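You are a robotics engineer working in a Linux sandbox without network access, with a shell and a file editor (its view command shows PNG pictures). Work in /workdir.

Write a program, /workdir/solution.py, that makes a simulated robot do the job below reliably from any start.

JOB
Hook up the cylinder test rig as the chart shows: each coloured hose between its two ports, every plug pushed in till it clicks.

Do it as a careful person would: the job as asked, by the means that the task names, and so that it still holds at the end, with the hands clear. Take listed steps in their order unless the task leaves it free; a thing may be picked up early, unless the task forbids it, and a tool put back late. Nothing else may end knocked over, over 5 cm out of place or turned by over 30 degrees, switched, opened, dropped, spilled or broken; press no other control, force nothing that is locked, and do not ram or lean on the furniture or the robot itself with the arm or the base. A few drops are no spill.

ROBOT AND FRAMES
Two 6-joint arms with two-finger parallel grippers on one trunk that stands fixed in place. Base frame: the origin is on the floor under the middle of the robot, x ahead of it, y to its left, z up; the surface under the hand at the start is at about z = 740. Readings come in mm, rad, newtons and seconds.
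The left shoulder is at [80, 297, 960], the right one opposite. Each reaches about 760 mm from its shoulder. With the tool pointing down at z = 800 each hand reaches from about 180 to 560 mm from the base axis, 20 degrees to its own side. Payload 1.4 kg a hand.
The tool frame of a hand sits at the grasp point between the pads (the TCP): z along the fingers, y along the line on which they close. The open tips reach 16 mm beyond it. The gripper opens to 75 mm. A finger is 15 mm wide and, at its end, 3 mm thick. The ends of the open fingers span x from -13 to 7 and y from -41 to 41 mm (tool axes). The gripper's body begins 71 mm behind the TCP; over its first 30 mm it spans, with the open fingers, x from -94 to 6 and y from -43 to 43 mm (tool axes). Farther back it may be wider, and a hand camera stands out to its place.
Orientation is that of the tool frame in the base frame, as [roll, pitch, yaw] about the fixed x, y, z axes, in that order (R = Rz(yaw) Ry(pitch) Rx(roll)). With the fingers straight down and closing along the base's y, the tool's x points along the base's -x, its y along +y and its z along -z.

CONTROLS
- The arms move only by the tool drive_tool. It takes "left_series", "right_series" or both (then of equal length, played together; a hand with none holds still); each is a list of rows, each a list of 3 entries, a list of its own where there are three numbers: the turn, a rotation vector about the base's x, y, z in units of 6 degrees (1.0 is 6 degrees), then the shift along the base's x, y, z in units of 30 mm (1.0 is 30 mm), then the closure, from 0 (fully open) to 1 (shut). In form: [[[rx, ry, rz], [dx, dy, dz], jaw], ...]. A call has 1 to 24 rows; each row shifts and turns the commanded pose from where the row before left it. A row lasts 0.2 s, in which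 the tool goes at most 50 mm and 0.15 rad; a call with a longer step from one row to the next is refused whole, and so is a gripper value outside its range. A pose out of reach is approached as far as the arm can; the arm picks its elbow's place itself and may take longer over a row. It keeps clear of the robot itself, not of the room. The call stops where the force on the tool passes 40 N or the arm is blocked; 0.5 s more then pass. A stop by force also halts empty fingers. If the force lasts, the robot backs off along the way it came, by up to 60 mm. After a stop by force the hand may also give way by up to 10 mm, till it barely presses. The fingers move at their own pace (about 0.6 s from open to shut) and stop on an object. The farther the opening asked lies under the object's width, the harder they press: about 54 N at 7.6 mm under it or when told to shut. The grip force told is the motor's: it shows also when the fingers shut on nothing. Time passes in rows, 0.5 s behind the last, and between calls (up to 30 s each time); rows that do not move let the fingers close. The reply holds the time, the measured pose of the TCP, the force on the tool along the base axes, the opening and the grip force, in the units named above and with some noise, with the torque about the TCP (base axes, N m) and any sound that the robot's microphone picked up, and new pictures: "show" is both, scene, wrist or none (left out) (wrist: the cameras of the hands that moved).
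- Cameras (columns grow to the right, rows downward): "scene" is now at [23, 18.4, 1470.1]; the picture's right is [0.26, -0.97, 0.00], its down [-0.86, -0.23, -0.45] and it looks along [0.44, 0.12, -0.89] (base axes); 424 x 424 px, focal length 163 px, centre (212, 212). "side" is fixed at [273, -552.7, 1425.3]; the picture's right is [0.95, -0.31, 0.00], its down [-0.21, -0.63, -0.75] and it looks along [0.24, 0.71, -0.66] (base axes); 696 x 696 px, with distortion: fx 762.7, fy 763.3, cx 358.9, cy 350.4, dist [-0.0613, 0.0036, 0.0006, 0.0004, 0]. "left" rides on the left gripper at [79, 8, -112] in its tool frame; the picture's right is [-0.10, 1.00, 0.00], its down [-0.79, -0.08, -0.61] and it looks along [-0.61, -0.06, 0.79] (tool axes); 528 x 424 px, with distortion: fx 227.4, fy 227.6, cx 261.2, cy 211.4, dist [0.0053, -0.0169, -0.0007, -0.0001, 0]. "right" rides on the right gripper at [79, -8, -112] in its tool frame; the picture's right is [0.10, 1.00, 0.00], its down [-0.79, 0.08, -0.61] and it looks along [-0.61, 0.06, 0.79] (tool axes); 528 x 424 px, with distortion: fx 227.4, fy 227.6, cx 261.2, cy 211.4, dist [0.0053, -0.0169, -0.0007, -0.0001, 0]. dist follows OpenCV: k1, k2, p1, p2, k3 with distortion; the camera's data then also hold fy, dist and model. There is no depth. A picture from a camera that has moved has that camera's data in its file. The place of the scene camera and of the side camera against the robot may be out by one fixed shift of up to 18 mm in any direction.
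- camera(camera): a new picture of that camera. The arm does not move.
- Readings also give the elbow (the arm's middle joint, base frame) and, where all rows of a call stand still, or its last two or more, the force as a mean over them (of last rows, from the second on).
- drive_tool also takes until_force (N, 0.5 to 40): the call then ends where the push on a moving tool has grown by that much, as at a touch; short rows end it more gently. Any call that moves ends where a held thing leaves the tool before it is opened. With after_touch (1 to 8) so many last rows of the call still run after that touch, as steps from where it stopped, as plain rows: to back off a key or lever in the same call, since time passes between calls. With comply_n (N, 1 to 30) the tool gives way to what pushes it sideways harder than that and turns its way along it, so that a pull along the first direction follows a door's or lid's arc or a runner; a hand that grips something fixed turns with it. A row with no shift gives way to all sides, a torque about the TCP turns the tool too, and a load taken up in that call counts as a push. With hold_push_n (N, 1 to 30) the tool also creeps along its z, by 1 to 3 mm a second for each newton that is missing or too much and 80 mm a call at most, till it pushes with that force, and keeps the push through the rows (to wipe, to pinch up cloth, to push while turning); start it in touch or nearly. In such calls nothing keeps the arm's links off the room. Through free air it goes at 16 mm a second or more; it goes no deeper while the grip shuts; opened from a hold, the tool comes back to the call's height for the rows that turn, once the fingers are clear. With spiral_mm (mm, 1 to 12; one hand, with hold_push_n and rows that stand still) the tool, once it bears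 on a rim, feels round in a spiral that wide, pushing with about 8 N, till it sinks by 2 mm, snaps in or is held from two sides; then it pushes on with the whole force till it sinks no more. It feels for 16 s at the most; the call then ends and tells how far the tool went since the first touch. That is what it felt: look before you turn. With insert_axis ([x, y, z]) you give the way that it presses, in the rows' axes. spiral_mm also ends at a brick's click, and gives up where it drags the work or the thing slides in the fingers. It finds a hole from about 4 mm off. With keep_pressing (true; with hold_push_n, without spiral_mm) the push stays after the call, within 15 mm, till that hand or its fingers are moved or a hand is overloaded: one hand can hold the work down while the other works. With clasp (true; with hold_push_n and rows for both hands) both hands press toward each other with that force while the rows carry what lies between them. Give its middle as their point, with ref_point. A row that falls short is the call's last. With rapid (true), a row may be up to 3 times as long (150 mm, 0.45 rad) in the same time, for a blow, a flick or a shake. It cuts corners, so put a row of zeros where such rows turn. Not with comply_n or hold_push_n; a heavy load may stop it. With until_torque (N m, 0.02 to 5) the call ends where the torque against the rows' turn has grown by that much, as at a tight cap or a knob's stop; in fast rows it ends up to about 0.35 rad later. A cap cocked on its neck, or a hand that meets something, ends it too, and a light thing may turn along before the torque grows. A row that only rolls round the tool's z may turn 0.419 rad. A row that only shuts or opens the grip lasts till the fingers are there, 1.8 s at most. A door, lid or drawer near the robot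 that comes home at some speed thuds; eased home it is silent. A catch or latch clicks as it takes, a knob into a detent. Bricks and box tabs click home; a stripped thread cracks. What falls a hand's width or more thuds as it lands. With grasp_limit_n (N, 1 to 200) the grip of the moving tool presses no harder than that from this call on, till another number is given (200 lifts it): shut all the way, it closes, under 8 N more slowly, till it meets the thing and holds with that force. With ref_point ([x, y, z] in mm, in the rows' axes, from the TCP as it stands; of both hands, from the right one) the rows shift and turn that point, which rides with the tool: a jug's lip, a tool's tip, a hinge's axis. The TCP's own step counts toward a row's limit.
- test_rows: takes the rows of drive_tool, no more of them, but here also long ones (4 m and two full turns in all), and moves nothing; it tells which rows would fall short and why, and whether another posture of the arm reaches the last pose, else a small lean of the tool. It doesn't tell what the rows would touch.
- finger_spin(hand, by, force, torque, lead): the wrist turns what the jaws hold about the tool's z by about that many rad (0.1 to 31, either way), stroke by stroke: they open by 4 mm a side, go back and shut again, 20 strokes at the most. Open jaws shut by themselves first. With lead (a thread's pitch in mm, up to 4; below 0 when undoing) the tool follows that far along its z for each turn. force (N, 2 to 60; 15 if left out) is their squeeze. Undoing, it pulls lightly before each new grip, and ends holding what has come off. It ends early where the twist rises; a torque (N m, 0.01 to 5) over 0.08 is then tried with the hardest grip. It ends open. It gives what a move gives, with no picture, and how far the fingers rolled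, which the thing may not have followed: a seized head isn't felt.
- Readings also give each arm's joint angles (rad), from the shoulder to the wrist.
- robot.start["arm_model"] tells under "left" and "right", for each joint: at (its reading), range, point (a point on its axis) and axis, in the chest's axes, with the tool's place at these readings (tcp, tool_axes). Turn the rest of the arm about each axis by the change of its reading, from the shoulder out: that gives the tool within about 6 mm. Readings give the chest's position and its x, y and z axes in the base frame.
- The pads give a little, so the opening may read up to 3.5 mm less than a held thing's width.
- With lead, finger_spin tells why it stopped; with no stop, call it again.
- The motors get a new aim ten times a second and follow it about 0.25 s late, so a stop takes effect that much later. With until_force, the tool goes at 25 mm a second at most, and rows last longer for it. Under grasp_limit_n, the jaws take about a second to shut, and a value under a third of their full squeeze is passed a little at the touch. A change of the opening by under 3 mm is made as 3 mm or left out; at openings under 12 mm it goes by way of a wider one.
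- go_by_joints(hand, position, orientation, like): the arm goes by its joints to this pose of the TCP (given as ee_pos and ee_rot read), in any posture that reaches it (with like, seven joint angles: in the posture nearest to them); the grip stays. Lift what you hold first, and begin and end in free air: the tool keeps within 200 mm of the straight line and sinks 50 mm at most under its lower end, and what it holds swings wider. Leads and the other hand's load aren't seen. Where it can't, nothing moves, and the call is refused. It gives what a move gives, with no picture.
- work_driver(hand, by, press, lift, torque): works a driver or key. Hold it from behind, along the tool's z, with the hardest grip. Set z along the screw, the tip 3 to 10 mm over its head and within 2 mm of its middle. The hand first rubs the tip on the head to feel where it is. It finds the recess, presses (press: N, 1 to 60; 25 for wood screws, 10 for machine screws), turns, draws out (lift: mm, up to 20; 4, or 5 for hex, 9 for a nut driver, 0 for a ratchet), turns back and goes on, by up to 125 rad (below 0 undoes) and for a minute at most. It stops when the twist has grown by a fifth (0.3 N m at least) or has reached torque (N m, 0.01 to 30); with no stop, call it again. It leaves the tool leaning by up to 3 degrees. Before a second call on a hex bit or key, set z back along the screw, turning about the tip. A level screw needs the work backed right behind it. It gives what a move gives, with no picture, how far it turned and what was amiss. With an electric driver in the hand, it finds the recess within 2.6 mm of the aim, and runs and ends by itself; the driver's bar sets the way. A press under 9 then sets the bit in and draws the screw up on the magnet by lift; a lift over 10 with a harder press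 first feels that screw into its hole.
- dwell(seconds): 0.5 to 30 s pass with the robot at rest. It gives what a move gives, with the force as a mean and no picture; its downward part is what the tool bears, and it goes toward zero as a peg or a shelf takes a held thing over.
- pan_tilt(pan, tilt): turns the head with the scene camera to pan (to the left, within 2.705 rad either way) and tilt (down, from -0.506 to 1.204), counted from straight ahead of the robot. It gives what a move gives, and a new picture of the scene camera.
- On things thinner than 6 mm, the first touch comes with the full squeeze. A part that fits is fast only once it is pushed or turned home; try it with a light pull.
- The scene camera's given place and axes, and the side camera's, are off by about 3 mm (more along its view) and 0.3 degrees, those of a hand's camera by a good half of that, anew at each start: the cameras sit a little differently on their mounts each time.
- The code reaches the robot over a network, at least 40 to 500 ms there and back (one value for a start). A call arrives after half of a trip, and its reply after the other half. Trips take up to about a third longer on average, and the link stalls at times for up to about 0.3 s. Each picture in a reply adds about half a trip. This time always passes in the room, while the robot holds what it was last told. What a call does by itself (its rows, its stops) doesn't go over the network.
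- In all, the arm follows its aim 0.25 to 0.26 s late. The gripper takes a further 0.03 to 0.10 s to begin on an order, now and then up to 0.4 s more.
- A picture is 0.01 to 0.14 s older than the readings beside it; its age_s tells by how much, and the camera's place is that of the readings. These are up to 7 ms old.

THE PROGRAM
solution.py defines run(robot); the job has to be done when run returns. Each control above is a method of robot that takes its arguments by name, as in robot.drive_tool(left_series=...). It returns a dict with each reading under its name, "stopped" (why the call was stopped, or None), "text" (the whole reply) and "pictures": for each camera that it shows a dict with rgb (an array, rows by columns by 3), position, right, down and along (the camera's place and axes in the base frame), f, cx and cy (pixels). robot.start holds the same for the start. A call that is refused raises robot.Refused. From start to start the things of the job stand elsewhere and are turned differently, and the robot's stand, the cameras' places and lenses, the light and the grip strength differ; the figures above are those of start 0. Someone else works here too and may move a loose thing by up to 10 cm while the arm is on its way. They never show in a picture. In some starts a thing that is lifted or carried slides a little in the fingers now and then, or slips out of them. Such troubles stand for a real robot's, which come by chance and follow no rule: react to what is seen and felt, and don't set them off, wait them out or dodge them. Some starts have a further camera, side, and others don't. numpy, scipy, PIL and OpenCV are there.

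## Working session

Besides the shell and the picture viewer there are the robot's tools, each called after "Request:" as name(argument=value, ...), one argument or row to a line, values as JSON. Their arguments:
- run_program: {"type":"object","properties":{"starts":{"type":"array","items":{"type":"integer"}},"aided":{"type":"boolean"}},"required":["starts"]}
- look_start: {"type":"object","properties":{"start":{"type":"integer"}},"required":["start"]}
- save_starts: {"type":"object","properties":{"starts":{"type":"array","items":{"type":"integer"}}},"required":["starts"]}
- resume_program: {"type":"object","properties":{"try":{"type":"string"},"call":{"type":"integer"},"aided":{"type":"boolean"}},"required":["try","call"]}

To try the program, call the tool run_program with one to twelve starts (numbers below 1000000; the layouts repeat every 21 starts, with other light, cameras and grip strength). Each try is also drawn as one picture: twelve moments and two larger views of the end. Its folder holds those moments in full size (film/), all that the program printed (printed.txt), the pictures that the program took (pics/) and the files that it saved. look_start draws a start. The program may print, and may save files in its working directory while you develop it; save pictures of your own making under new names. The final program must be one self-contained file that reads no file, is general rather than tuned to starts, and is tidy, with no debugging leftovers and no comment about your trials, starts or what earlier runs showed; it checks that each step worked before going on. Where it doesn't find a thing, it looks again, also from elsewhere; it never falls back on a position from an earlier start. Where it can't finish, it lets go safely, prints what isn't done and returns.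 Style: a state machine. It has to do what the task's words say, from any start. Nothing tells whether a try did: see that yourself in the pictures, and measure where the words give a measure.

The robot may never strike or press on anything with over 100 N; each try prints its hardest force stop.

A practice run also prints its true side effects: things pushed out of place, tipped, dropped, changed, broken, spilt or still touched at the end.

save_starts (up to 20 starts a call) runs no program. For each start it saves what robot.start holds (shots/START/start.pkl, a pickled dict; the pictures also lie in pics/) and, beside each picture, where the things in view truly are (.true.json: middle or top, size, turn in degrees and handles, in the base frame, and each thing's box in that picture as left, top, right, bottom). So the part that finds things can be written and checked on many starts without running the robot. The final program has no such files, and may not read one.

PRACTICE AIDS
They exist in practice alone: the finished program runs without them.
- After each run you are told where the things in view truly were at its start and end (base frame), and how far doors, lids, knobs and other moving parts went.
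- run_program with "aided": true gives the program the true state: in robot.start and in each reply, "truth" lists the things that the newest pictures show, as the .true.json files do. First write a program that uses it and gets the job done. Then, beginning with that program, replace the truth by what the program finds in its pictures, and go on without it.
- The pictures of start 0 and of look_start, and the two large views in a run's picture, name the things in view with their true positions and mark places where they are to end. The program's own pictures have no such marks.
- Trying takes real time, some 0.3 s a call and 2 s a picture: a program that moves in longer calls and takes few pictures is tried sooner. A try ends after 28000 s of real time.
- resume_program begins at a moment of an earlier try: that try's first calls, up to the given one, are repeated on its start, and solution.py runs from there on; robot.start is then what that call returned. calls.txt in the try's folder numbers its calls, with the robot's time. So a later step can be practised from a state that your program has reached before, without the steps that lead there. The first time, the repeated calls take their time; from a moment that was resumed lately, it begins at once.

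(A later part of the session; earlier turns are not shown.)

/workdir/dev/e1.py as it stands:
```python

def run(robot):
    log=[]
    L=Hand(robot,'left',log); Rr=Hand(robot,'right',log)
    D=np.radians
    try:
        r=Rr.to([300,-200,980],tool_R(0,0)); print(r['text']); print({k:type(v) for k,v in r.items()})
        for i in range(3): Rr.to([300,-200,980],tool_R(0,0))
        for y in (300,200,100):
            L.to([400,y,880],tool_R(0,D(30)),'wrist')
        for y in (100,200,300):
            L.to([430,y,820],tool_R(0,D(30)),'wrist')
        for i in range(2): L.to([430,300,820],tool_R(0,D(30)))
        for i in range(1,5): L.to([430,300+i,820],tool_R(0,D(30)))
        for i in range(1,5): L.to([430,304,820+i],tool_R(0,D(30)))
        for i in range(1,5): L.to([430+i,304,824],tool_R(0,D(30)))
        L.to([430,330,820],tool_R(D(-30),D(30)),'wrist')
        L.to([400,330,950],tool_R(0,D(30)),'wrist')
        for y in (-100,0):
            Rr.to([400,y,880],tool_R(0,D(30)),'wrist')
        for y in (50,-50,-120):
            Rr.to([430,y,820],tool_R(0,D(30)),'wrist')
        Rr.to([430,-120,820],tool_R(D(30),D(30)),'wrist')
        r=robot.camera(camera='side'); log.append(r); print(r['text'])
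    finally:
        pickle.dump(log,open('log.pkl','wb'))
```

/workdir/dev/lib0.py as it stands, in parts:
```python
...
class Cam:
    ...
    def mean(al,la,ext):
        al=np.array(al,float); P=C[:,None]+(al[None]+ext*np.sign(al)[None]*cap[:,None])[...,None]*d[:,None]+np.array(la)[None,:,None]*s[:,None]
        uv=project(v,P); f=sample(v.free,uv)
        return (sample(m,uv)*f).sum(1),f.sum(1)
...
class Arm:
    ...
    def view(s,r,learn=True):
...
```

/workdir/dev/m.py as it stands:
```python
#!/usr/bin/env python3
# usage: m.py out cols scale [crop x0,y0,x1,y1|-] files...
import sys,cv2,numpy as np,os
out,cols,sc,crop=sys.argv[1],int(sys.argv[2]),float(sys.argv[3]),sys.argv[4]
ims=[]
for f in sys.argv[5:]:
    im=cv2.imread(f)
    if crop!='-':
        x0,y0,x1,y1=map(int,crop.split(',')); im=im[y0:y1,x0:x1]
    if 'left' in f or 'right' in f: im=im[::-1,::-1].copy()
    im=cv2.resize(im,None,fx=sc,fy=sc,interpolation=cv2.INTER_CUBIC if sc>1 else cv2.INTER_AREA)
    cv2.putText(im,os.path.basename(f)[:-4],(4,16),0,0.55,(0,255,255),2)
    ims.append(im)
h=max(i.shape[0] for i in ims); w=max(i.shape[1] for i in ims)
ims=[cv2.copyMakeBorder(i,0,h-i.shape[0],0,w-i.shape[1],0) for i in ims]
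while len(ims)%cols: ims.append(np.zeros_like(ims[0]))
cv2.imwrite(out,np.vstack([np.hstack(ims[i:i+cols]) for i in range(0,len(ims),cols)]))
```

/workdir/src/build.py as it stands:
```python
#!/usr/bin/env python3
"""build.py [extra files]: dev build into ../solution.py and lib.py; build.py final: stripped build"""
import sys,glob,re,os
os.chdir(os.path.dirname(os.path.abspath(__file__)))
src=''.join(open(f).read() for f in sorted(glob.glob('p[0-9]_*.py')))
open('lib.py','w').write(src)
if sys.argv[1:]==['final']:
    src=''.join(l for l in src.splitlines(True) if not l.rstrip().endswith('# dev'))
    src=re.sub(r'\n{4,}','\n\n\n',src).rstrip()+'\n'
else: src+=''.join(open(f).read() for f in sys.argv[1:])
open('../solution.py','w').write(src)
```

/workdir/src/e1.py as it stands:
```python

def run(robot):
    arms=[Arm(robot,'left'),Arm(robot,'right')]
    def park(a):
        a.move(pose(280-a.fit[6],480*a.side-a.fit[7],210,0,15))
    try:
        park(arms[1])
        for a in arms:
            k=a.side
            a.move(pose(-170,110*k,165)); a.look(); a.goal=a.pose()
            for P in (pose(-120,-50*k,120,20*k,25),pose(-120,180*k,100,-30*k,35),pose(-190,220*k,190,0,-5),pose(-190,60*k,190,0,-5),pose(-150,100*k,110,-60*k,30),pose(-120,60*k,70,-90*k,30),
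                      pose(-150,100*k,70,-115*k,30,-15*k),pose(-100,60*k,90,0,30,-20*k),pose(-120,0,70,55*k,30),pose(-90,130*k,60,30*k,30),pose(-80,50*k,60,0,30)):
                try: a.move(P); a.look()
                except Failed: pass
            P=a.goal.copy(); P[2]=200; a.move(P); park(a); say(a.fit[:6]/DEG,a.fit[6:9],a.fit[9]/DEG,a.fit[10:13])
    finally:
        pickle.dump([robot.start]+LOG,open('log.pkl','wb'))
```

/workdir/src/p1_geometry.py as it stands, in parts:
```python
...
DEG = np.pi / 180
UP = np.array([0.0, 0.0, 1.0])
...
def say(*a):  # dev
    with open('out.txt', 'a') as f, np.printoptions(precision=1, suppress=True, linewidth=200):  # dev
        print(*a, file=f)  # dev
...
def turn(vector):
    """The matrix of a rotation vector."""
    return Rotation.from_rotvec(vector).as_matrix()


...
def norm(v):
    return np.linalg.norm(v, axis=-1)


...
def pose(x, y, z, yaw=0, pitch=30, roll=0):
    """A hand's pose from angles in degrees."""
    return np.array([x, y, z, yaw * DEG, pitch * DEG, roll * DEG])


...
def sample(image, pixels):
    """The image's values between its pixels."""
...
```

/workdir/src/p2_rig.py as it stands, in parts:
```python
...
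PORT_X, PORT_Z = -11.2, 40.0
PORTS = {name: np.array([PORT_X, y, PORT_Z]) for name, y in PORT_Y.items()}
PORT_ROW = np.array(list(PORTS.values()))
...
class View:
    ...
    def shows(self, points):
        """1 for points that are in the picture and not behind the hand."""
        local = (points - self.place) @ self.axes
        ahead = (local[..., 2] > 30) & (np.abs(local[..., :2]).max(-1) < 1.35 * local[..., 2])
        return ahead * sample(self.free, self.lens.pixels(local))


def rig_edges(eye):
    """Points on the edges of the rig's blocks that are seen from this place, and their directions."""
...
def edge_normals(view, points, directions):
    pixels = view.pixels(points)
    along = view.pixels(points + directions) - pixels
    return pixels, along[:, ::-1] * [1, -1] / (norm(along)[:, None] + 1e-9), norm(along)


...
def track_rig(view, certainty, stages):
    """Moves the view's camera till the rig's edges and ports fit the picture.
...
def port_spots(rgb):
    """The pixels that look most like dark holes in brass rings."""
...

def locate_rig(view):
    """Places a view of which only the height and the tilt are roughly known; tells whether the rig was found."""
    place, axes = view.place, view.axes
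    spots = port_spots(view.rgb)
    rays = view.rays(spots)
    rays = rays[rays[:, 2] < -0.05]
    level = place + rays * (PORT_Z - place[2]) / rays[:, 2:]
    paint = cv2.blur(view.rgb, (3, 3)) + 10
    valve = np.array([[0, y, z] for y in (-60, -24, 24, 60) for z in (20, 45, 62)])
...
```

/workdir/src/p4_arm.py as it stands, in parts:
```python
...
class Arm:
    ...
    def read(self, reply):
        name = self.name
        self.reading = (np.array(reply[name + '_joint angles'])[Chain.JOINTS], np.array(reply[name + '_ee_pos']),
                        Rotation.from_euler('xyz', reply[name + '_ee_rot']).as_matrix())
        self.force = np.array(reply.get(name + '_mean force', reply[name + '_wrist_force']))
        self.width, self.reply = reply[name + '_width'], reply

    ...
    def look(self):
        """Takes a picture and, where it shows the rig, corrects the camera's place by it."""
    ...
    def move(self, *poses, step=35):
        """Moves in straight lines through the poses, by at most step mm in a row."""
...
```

Request:
run_program(
  starts=[0,2],
)

```text
start 0: the program ran to its end; ended at 109 s after 53 calls; force stops 0; side effects: none; picture: runs/015_start0/film.png
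truly, at the start (base frame, mm): red air hose middle [399.0, 262.0, 748.0]; red hose plug middle [338.0, 406.0, 747.0], turned -158.0 degrees; red hose plug middle [454.0, 116.0, 748.0], turned 22.0 degrees; yellow air hose middle [423.0, 89.0, 744.0]; yellow hose plug middle [349.0, 226.0, 747.0], turned -146.0 degrees; yellow hose plug middle [475.0, -57.0, 747.0], turned 15.0 degrees; green air hose middle [248.0, 41.0, 744.0]; green hose plug middle [235.0, 197.0, 747.0], turned -178.0 degrees; green hose plug middle [260.0, -114.0, 747.0], turned 5.0 degrees; blue air hose middle [378.0, 49.0, 746.0]; blue hose plug middle [462.0, 247.0, 748.0], turned -33.0 degrees; blue hose plug middle [368.0, -168.0, 748.0], turned -171.0 degrees; teal mailer right inner wall middle [333.0, 506.0, 741.0], turned to 0.0 degrees (shut 90.0, open 0.0); steel tyre middle [403.0, -270.0, 752.0], turned -90.0 degrees; teal mailer right wall top middle [333.0, 535.0, 741.0], turned to 0.0 degrees (shut 90.0, open 0.0); teal mailer right outer wall middle [333.0, 565.0, 741.0], turned to -0.0 degrees (shut 90.0, open 0.0)
truly, at the end (base frame, mm): red air hose middle [399.0, 262.0, 748.0]; red hose plug middle [454.0, 116.0, 748.0], turned 22.0 degrees; yellow air hose middle [423.0, 89.0, 744.0]; yellow hose plug middle [349.0, 226.0, 747.0], turned -146.0 degrees; yellow hose plug middle [475.0, -57.0, 747.0], turned 15.0 degrees; green air hose middle [248.0, 41.0, 744.0]; green hose plug middle [235.0, 197.0, 747.0], turned -178.0 degrees; green hose plug middle [260.0, -114.0, 747.0], turned 5.0 degrees; blue air hose middle [378.0, 49.0, 746.0]; blue hose plug middle [462.0, 247.0, 748.0], turned -33.0 degrees; blue hose plug middle [368.0, -168.0, 748.0], turned -171.0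 degrees; teal mailer right inner wall middle [333.0, 506.0, 741.0], turned to 0.0 degrees (shut 90.0, open 0.0); teal mailer right outer wall middle [333.0, 565.0, 741.0], turned to -0.0 degrees (shut 90.0, open 0.0); teal mailer right front ear middle [251.0, 570.0, 741.0], turned to -0.0 degrees (shut 90.0, open 0.0); flanged inner race middle [348.0, -350.0, 758.0], turned -90.0 degrees; teal mailer right back ear middle [415.0, 570.0, 741.0], turned to 0.0 degrees (shut 90.0, open 0.0)
truly, parts that move: teal mailer right inner wall turns from 90 (shut) to 0 (open) degrees: 0 at the start, 0 to 0 on the way, 0 at the end; teal mailer right wall top turns from 90 (shut) to 0 (open) degrees: 0 at the start, 0 to 0 on the way, 0 at the end; teal mailer right outer wall turns from 90 (shut) to 0 (open) degrees: -0 at the start, -0 to -0 on the way, -0 at the end; teal mailer right front ear turns from 90 (shut) to 0 (open) degrees: -0 at the start, -0 to -0 on the way, -0 at the end; teal mailer right back ear turns from 90 (shut) to 0 (open) degrees: 0 at the start, 0 to 0 on the way, 0 at the end

start 2: the program ran to its end; ended at 94 s after 52 calls; force stops 0; side effects: none; picture: runs/015_start2/film.png
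truly, at the start (base frame, mm): red air hose middle [464.0, 155.0, 746.0]; red hose plug middle [419.0, 305.0, 747.0], turned -166.0 degrees; red hose plug middle [517.0, 8.0, 748.0], turned 40.0 degrees; yellow air hose middle [500.0, 66.0, 746.0]; yellow hose plug middle [501.0, 222.0, 748.0], turned 0.0 degrees; yellow hose plug middle [510.0, -90.0, 748.0], turned -177.0 degrees; green air hose middle [359.0, -126.0, 744.0]; green hose plug middle [342.0, 29.0, 747.0], turned -176.0 degrees; green hose plug middle [376.0, -281.0, 747.0], turned 6.0 degrees; blue air hose middle [472.0, -25.0, 744.0]; blue hose plug middle [426.0, 191.0, 747.0], turned 9.0 degrees; blue hose plug middle [519.0, -241.0, 747.0], turned 10.0 degrees; steel tyre middle [453.0, -370.0, 752.0], turned -90.0 degrees; teal mailer right inner wall middle [383.0, 406.0, 741.0], turned to 0.0 degrees (shut 90.0, open 0.0); flanged inner race middle [398.0, -450.0, 758.0], turned -90.0 degrees; teal mailer right wall top middle [383.0, 435.0, 741.0], turned to 0.0 degrees (shut 90.0, open 0.0)
truly, at the end (base frame, mm): red air hose middle [464.0, 155.0, 746.0]; red hose plug middle [419.0, 305.0, 747.0], turned -166.0 degrees; red hose plug middle [517.0, 8.0, 748.0], turned 40.0 degrees; yellow air hose middle [500.0, 66.0, 746.0]; yellow hose plug middle [501.0, 222.0, 748.0], turned 0.0 degrees; yellow hose plug middle [510.0, -90.0, 748.0], turned -177.0 degrees; green air hose middle [359.0, -126.0, 744.0]; green hose plug middle [342.0, 29.0, 747.0], turned -176.0 degrees; green hose plug middle [376.0, -281.0, 747.0], turned 6.0 degrees; blue air hose middle [472.0, -25.0, 744.0]; blue hose plug middle [426.0, 191.0, 747.0], turned 9.0 degrees; blue hose plug middle [519.0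, -241.0, 747.0], turned 10.0 degrees; teal mailer right outer wall middle [383.0, 465.0, 741.0], turned to -0.0 degrees (shut 90.0, open 0.0); teal mailer right wall top middle [383.0, 435.0, 741.0], turned to 0.0 degrees (shut 90.0, open 0.0); teal mailer middle [383.0, 585.0, 741.0], turned -90.0 degrees; teal mailer right front ear middle [301.0, 470.0, 741.0], turned to -0.0 degrees (shut 90.0, open 0.0)
truly, parts that move: teal mailer right inner wall turns from 90 (shut) to 0 (open) degrees: 0 at the start, 0 to 0 on the way, 0 at the end; teal mailer right wall top turns from 90 (shut) to 0 (open) degrees: 0 at the start, 0 to 0 on the way, 0 at the end; teal mailer right outer wall turns from 90 (shut) to 0 (open) degrees: -0 at the start, -0 to -0 on the way, -0 at the end; teal mailer right back ear turns from 90 (shut) to 0 (open) degrees: 0 at the start, 0 to 0 on the way, 0 at the end; teal mailer right front ear turns from 90 (shut) to 0 (open) degrees: -0 at the start, -0 to -0 on the way, -0 at the end
```

```bash
cd /workdir; cat runs/015_start0/out.txt | cut -c1-170; grep -v move runs/015_start2/out.txt | cut -c1-170; ls runs/015_start0 runs/015_start0/pics | head -70
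```

```text
right move [-210. -480.  210.    0.   15.    0.] err [-2.5  1.1 -0.8 -0.7 -0.9 -0. ] F [ 0.   1.3 -0.8] w 74.9
left move [-170.  110.  165.    0.   30.    0.] err [-3.4  1.4  1.4 -0.7 -0.6  0.2] F [0.1 0.2 2. ] w 74.9
  view left ports 8 edges 343 innov [  9.3 -84.3   0.2] [ 2.4  4.6 -1.5]
left move [-120.  -50.  120.   20.   25.    0.] err [ 1.6 -1.7  0.8 -0.9  0.  -0.4] F [-0.6  3.3  0.5] w 74.9
  view left ports 6 edges 312 innov [ 2.3  0.8 -0.2] [0.2 0.3 0.2]
left move [-120.  180.  100.  -30.   35.    0.] err [ 1.6  2.9 -0.4  1.3 -0.1  0.1] F [-1.3  0.1  0.2] w 74.9
  view left ports 3 edges 275 innov [ 1.5 -1.7 -0.4] [-0.2 -0.1  0.1]
left move [-190.  220.  190.    0.   -5.    0.] err [ 2.6  0.3 -1.4 -0.5  0.4 -0.5] F [-2.1 -0.7 -1.6] w 74.9
  view left ports 3 edges 267 innov [ 1.6 -1.6  0.8] [ 0.1 -0.5 -0. ]
left move [-190.   60.  190.    0.   -5.    0.] err [ 1.  -0.1 -0.4 -0.7  0.7  0.1] F [-1.6  0.8  0.6] w 74.9
  view left ports 2 edges 166 innov [-0.3 -1.1  0.4] [ 0.2 -0.3  0.2]
left move [-150.  100.  110.  -60.   30.    0.] err [-0.9  0.7  0.6  0.9 -0.6 -0.3] F [-0.4  0.3  1.2] w 74.9
  view left ports 3 edges 274 innov [ 0.2 -0.4  0.1] [ 0.2  0.  -0.1]
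left move [-120.   60.   70.  -90.   30.    0.] err [ 2.2  0.5  0.7  0.9 -0.4  0.2] F [-2.   0.   1.1] w 74.9
  view left ports 3 edges 97 innov [-0.4  0.8  0.3] [ 0.3 -0.   0.4]
left move [-150.  100.   70. -115.   30.  -15.] err [ 1.6 -2.   0.1  0.7  0.3  0.3] F [-1.7 -0.3  0.1] w 74.9
  view left ports 0 edges 116 innov [ 0.1 -1.  -1.5] [-0.1 -0.8 -0.1]
left move [-100.   60.   90.    0.   30.  -20.] err [-2.  -0.3 -1.7 -0.6 -0.5  0.1] F [ 2.4 -0.2 -0.7] w 74.9
  view left ports 7 edges 302 innov [ 0.3  0.5 -0.9] [ 0.1 -0.   0. ]
left move [-120.    0.   70.   55.   30.    0.] err [ 0.6 -1.5  1.7 -0.8 -0.6 -0.2] F [-0.6  2.2 -1.2] w 74.9
  view left ports 2 edges 236 innov [ 2.2 -0.  -1.4] [-0.1 -0.1  0.5]
left move [-90. 130.  60.  30.  30.   0.] err [-2.5  1.9 -0.6  1.2 -0.3  0.5] F [ 3.3 -1.2 -0.1] w 74.9
  view left ports 4 edges 134 innov [-0.7 -0.7 -1.5] [-0.1 -0.4  0.1]
left move [-80.  50.  60.   0.  30.   0.] err [-0.6  2.5  0.8  0.8  0.   0. ] F [-2.5  1.2  0.6] w 74.9
  view left ports 4 edges 265 innov [-0.2  0.7 -0.9] [ 0.  -0.1  0.1]
left move [-80.  50. 200.   0.  30.   0.] err [ 1.9 -1.   0.8  0.   0.3 -0.2] F [-0.3 -0.8 -2.7] w 74.9
left move [-185.1  388.6  210.     0.    15.     0. ] err [ 0.6  1.4 -0.8  0.7  0.1  0.3] F [-1.  -2.8  0. ] w 74.9
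[-0.   0.3  1.   3.1 -2.1 -1.9] [465.1  91.4 740.3] -1.002793486442581 [ 1.   0.1 -1.2]
right move [-170. -110.  165.    0.   30.    0.] err [-3.2 -0.8 -0.6  0.7 -0.8 -0.1] F [-0.8 -0.9 -1. ] w 74.9
  view right ports 3 edges 293 innov [  6.9 -95.    0.5] [ 0.8  1.6 -2.5]
right move [-120.   50.  120.  -20.   25.    0.] err [-6.  -5.6  0.4  1.  -0.1  1.7] F [-1.9 -4.2 -0.8] w 74.9
  view right ports 6 edges 280 innov [-4.8  2.8 -3.1] [-0.1 -0.6 -0. ]
right move [-120. -180.  100.   30.   35.    0.] err [-2.9 -3.6 -2.5 -1.  -0.6 -0.4] F [1.1 2.  0.5] w 74.9
  view right ports 3 edges 251 innov [-2.4  0.4  1.1] [-0.3  0.2 -0.2]
right move [-190. -220.  190.    0.   -5.    0.] err [ 1.1 -1.9 -0.9  0.5  0.8 -0.2] F [-2.1 -0.6  0.1] w 74.9
  view right ports 2 edges 227 innov [ 1.6  0.1 -0.8] [-0.1 -0.2  0.4]
right move [-190.  -60.  190.    0.   -5.    0.] err [ 1.3 -0.6  0.2  0.5  0.7  0.3] F [-3.5 -4.2 -0.5] w 74.9
  view right ports 1 edges 162 innov [-0.5 -0.5  0.2] [ 0.  -0.2  0.2]
right move [-150. -100.  110.   60.   30.    0.] err [-2.6 -3.6 -2.1 -0.8 -1.   0.1] F [ 2.2  2.8 -0.9] w 74.9
  view right ports 1 edges 260 innov [ 0.3  0.5 -0.2] [-0.2  0.2  0.1]
right move [-120.  -60.   70.   90.   30.    0.] err [ 1.4 -0.1  1.9 -1.  -0.2 -0.6] F [-2.4 -3.3  0.3] w 74.9
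  view right ports 1 edges 93 innov [-2.2  0.3  0.7] [-0.2 -0.  -0.2]
right move [-150. -100.   70.  115.   30.   15.] err [ 0.8 -0.8  1.9 -0.5 -0.5 -0.3] F [-4.  -1.5  0.6] w 74.9
  view right ports 0 edges 128 innov [-1.1  1.1 -0.5] [-0.1 -0.6  0. ]
right move [-100.  -60.   90.    0.   30.   20.] err [-0.6  0.4  1.   1.2  0.2  0.4] F [ 1.   0.2 -0.4] w 74.9
  view right ports 7 edges 299 innov [-0.2  0.2 -0.8] [-0.1 -0.1 -0.2]
right move [-120.    0.   70.  -55.   30.    0.] err [-1.5 -5.3 -0.3  1.1 -0.   1.2] F [0.9 0.3 0. ] w 74.9
  view right ports 4 edges 209 innov [ 1.6  0.3 -1. ] [ 0.3 -0.2 -0.2]
right move [ -90. -130.   60.  -30.   30.    0.] err [-3.1 -2.2 -0.2 -1.   0.1 -0.6] F [1.5 3.5 0.2] w 74.9
  view right ports 4 edges 120 innov [-0.2 -0.3 -0.7] [-0.1  0.1 -0.3]
right move [-80. -50.  60.   0.  30.   0.] err [-1.3 -2.9  3.1 -1.   0.3 -0.2] F [-2.2 -2.3  0.6] w 74.9
  view right ports 4 edges 226 innov [ 0.2 -0.8 -0.1] [-0.1 -0.1 -0.3]
right move [-80. -50. 200.   0.  30.   0.] err [ 2.6 -1.4 -0.3 -0.5  0.6  0.3] F [2.4 2.8 0.5] w 74.9
right move [-201.9 -579.2  210.     0.    15.     0. ] err [-0.4 -3.8  1.3 -0.8  0.1 -0.5] F [-1.6  2.  -1.6] w 74.9
[-0.   0.3  0.7  0.4  0.1  3.1] [481.9  99.2 739.8] -0.01473141083554273 [-0.7  1.8 -1.3]
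  view left ports 0 edges 114 innov [  39.9 -200.    -2.1] [ 0.6 -3.4 27.6]
  view left ports 0 edges 108 innov [-6.5 -1.2 -3.2] [ 0.4 -1.3  0.2]
  view left ports 0 edges 70 innov [ 2.4  1.  -0.5] [-0.2  0.7 -0.1]
  view left ports 0 edges 82 innov [ 0.3 -0.6  1.3] [-0.  -0.  -0.3]
  view left ports 0 edges 62 innov [ 2.4 -1.6 -0.5] [ 0.2  0.2 -0.6]
  view left ports 0 edges 102 innov [2.5 0.4 0.2] [ 0.3  0.1 -0.3]
  view left ports 0 edges 35 innov [-2.   1.5  1.5] [ 0.2 -0.2 -0.5]
  SHORT None ['left hand out of reach, approached as far as the arm can: row 2 (row 2: joint 6 at its end (1 is at the shoulder); short by 7.0 mm and 0.052 rad)']
  view left ports 0 edges 120 innov [-2.3  0.5 -0.6] [ 0.   0.  -0.3]
  view left ports 0 edges 77 innov [ 0.8  0.1 -1. ] [-0.   0.1  0.2]
  view left ports 0 edges 56 innov [ 0.6  0.4 -1.6] [-0.1  0.2  0.1]
  view left ports 0 edges 82 innov [-0.7 -0.2  0.7] [ 0.6 -0.   0. ]
[-0.3 -0.5  0.7  2.5  9.1 15.9] [470.3 133.3 739.7] -9.942691143903149 [ 1.4  0.3 -2.3]
  view right ports 4 edges 290 innov [-44.3  -5.6   0.1] [-3.4  2.3  2.8]
  view right ports 6 edges 294 innov [ 1.9 -0.5 -2.3] [-0.4  0.1 -0.3]
  view right ports 3 edges 269 innov [ 1.5 -1.3  0.3] [0.3 0.4 0.2]
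  view right ports 1 edges 227 innov [ 2.1  1.1 -0.1] [ 0.1 -0.4  0.2]
  view right ports 1 edges 178 innov [-1.5 -0.2  0.6] [-0.1 -0.4  0.1]
  view right ports 1 edges 273 innov [ 0.   0.2 -0.4] [-0.1  0.2  0.1]
  view right ports 3 edges 95 innov [-0.7 -2.8  2. ] [-0.4  0.2 -0.4]
  view right ports 0 edges 125 innov [-1.5  1.2 -0.5] [-0.  -0.7 -0.2]
  view right ports 7 edges 299 innov [-1.1  0.1 -1.1] [-0.2 -0.1 -0.2]
  view right ports 3 edges 210 innov [ 1.8 -1.  -1.7] [ 0.1 -0.3 -0.4]
  view right ports 4 edges 118 innov [-0.9  0.3 -1.3] [-0.  -0.2 -0.1]
  view right ports 4 edges 232 innov [-0.5 -0.2 -1. ] [-0.  -0.2 -0.3]
[-0.   0.7  0.4  2.1  0.1 -2.9] [525.3  -4.3 740. ] 0.046865956829535795 [ 2.   1.8 -2.8]
runs/015_start0:
calls.txt
film
film.png
log.pkl
out.txt
pics
printed.txt
solution.py

runs/015_start0/pics:
000_left.json
000_left.png
000_right.json
000_right.png
000_scene.json
000_scene.png
000_side.json
000_side.png
004_left.json
004_left.png
006_left.json
006_left.png
009_left.json
009_left.png
011_left.json
011_left.png
014_left.json
014_left.png
017_left.json
017_left.png
019_left.json
019_left.png
022_left.json
022_left.png
025_left.json
025_left.png
027_left.json
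027_left.png
030_left.json
030_left.png
033_left.json
033_left.png
038_right.json
038_right.png
041_right.json
041_right.png
043_right.json
043_right.png
046_right.json
046_right.png
049_right.json
049_right.png
051_right.json
051_right.png
054_right.json
054_right.png
057_right.json
057_right.png
060_right.json
060_right.png
062_right.json
062_right.png
065_right.json
065_right.png
068_right.json
068_right.png
```

```bash
cd /workdir; ls runs/015_start2/pics/*left.png | head -20; dev/m.py dev/v.png 3 1 - runs/015_start2/pics/004_left.png runs/015_start2/pics/006_left.png runs/015_start2/pics/009_left.png runs/015_start2/pics/011_left.png runs/015_start2/pics/014_left.png $(ls runs/015_start2/pics/*right.png | sed -n 2p)
```

```text
runs/015_start2/pics/000_left.png
runs/015_start2/pics/003_left.png
runs/015_start2/pics/006_left.png
runs/015_start2/pics/009_left.png
runs/015_start2/pics/011_left.png
runs/015_start2/pics/014_left.png
runs/015_start2/pics/016_left.png
runs/015_start2/pics/019_left.png
runs/015_start2/pics/023_left.png
runs/015_start2/pics/025_left.png
runs/015_start2/pics/028_left.png
runs/015_start2/pics/030_left.png[ WARN:0@0.010] global loadsave.cpp:275 findDecoder imread_('runs/015_start2/pics/004_left.png'): can't open/read file: check file path/integrity
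Traceback (most recent call last):
  File "/workdir/dev/m.py", line 10, in <module>
    if 'left' in f or 'right' in f: im=im[::-1,::-1].copy()
                                       ~~^^^^^^^^^^^
TypeError: 'NoneType' object is not subscriptable
```

View /workdir/dev/v.png

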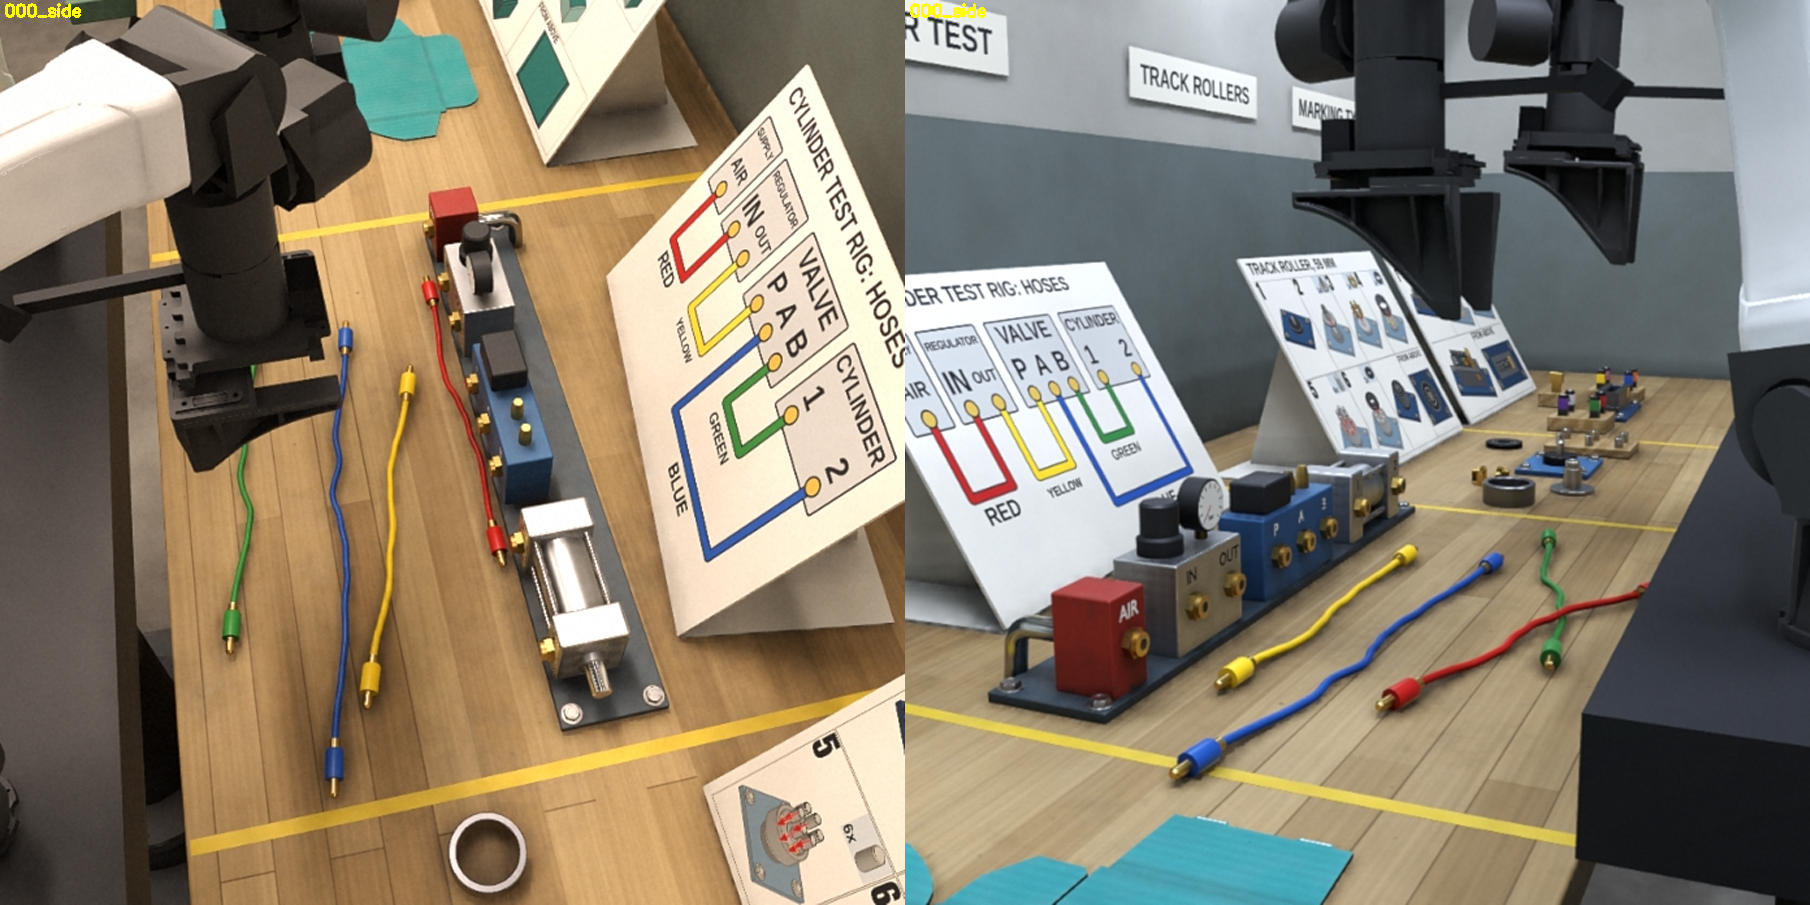

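```bash
cd /workdir; dev/m.py dev/v.png 3 1 - $(ls runs/015_start2/pics/*left.png | sed -n 2,6p) $(ls runs/015_start2/pics/*right.png | sed -n 2p)
```

```text
(no output)
```

View /workdir/dev/v.png

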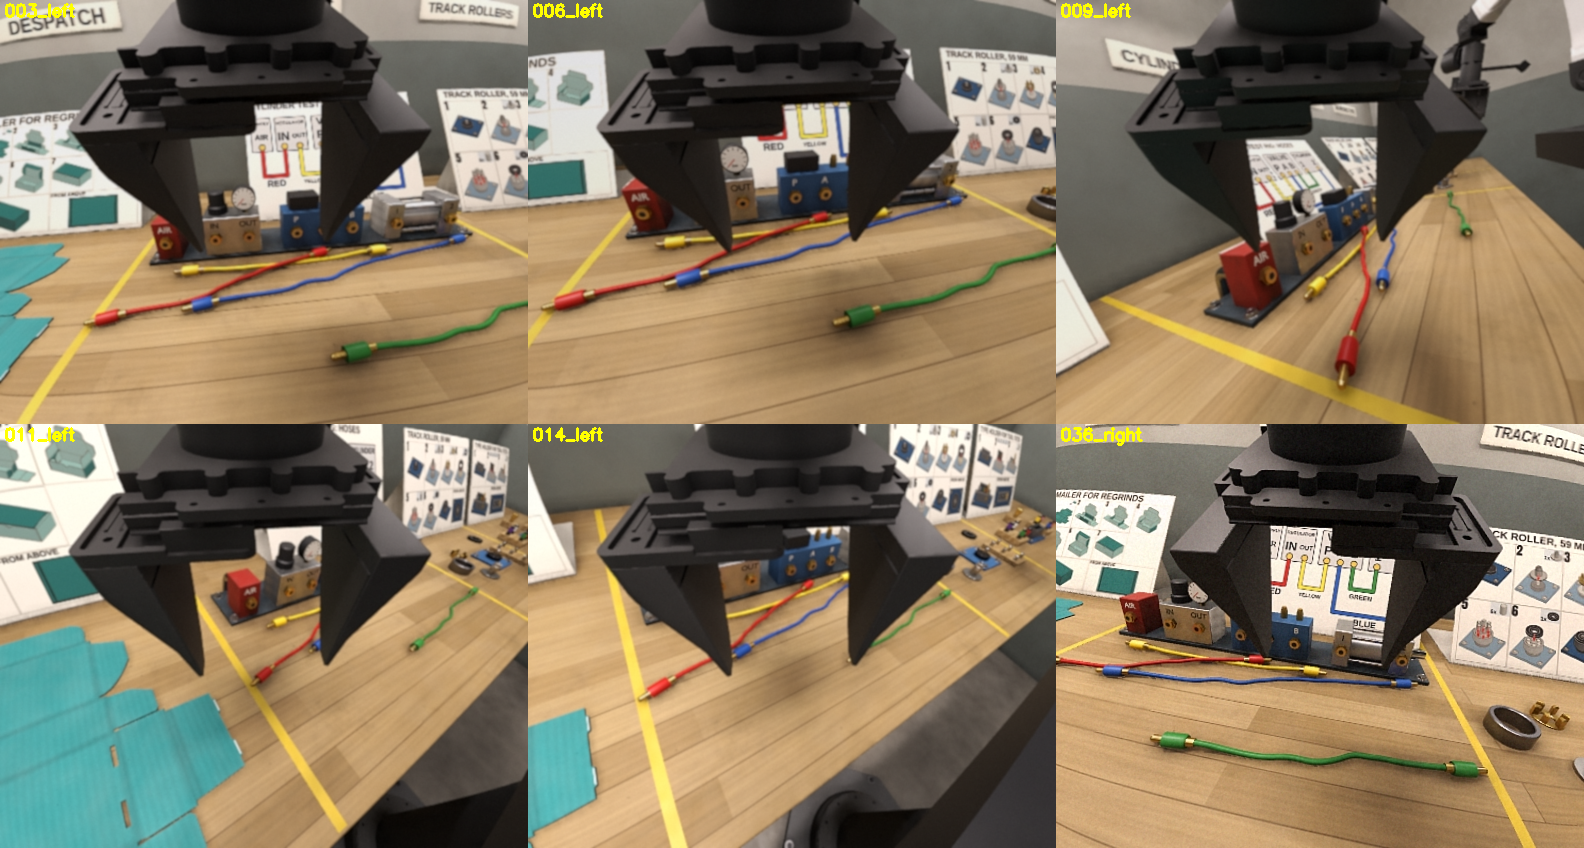

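```bash
cd /workdir/src && python3 - <<'E'
s=open('p2_rig.py').read()
i=s.index('def locate_rig')
s=s[:i]+'''def rig_guesses(view):
    """Places and axes of the camera at which the port-like spots of its picture would be the rig's ports."""
    place, axes = view.place, view.axes
    spots = port_spots(view.rgb)
    rays = view.rays(spots)
    rays = rays[rays[:, 2] < -0.05]
    level = place + rays * (PORT_Z - place[2]) / rays[:, 2:]
    paint = cv2.blur(view.rgb, (3, 3)) + 10
    valve = np.array([[0, y, z] for y in (-60, -24, 24, 60) for z in (20, 45, 62)])
    supply = np.array([[0, y, z] for y in (249, 277) for z in (18, 66)])
    guesses = []
    for left, span in ((a, a - b) for a in level for b in level if a[1] - b[1] > 0.9 * norm(a - b)):
        for first, second in ((a, b) for a in range(8) for b in range(a + 1, 8)):
            scale, yaw = norm(PORT_ROW[first] - PORT_ROW[second]) / norm(span), np.arctan2(span[0], span[1])
            if not 0.65 < scale < 1.5:
                continue
            swing = turn(yaw * UP)
            view.place, view.axes = PORT_ROW[first] + swing @ (place - left) * scale, swing @ axes
            matches = np.exp(-(norm(view.pixels(PORT_ROW)[:, None] - spots).min(1) / 6) ** 2).sum()
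            blue, red = sample(paint, view.pixels(valve)), sample(paint, view.pixels(supply))
            looks = 3 * (blue[:, 2] > 1.4 * blue[:, 0]).mean() + 1.5 * (red[:, 0] > 1.8 * red[:, 1]).mean()
            guesses.append((matches + looks - (yaw / 0.3) ** 2, view.place, view.axes))
    return [guess[1:] for guess in sorted(guesses, key=lambda guess: -guess[0])]


def locate_rig(view):
    """Places a view of which only the height and the tilt are roughly known; tells whether the rig was found."""
    height, loose = view.place[2], np.diag([30.0 ** -2] * 3 + [0.1 ** -2] * 3)
    for view.place, view.axes in rig_guesses(view)[:6]:
        track_rig(view, loose, ((12, 12), (8, 8), (5, 4)))

        # The ports lie in one line, so the tilt about that line has to come from the blocks' edges.
        arm, axes, edges, tilts = view.place - PORTS['A'], view.axes, rig_edges(view.place), []
        if len(edges[0]) == 0:
            continue
        for tilt in np.arange(-14, 14.1, 0.4) * DEG:
            view.place, view.axes = PORTS['A'] + turn([0, tilt, 0]) @ arm, turn([0, tilt, 0]) @ axes
            pixels, normals, _ = edge_normals(view, *edges)
            contrast = norm(sample(view.soft, pixels + 1.2 * normals) - sample(view.soft, pixels - 1.2 * normals))
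            shown = view.shows(edges[0]) > 0.99
            likely = np.exp(-0.5 * ((view.place[2] - height) / 35) ** 2)
            tilts.append((likely * np.minimum(contrast, 0.7)[shown].sum() / (shown.sum() + 20), view.place, view.axes))
        _, view.place, view.axes = max(tilts, key=lambda tilt: tilt[0])
        _, edges, ports = track_rig(view, loose, ((3, 3), (2, 2)))
        if ports >= 4 and edges > 150 and abs(view.place[2] - height) < 30:
            return True
    return False
'''
open('p2_rig.py','w').write(s)
s=open('e1.py').read()
s=s.replace("a.move(pose(-170,110*k,165)); a.look(); a.goal=a.pose()","""for P in (pose(-150,60*k,150,0,42),pose(-120,0,140,0,42)):
                a.move(P)
                try: a.look(); break
                except Failed: say('no lock')
            a.goal=a.pose()""")
open('e1.py','w').write(s)
E
./build.py e1.py
```

```text
(no output)
```

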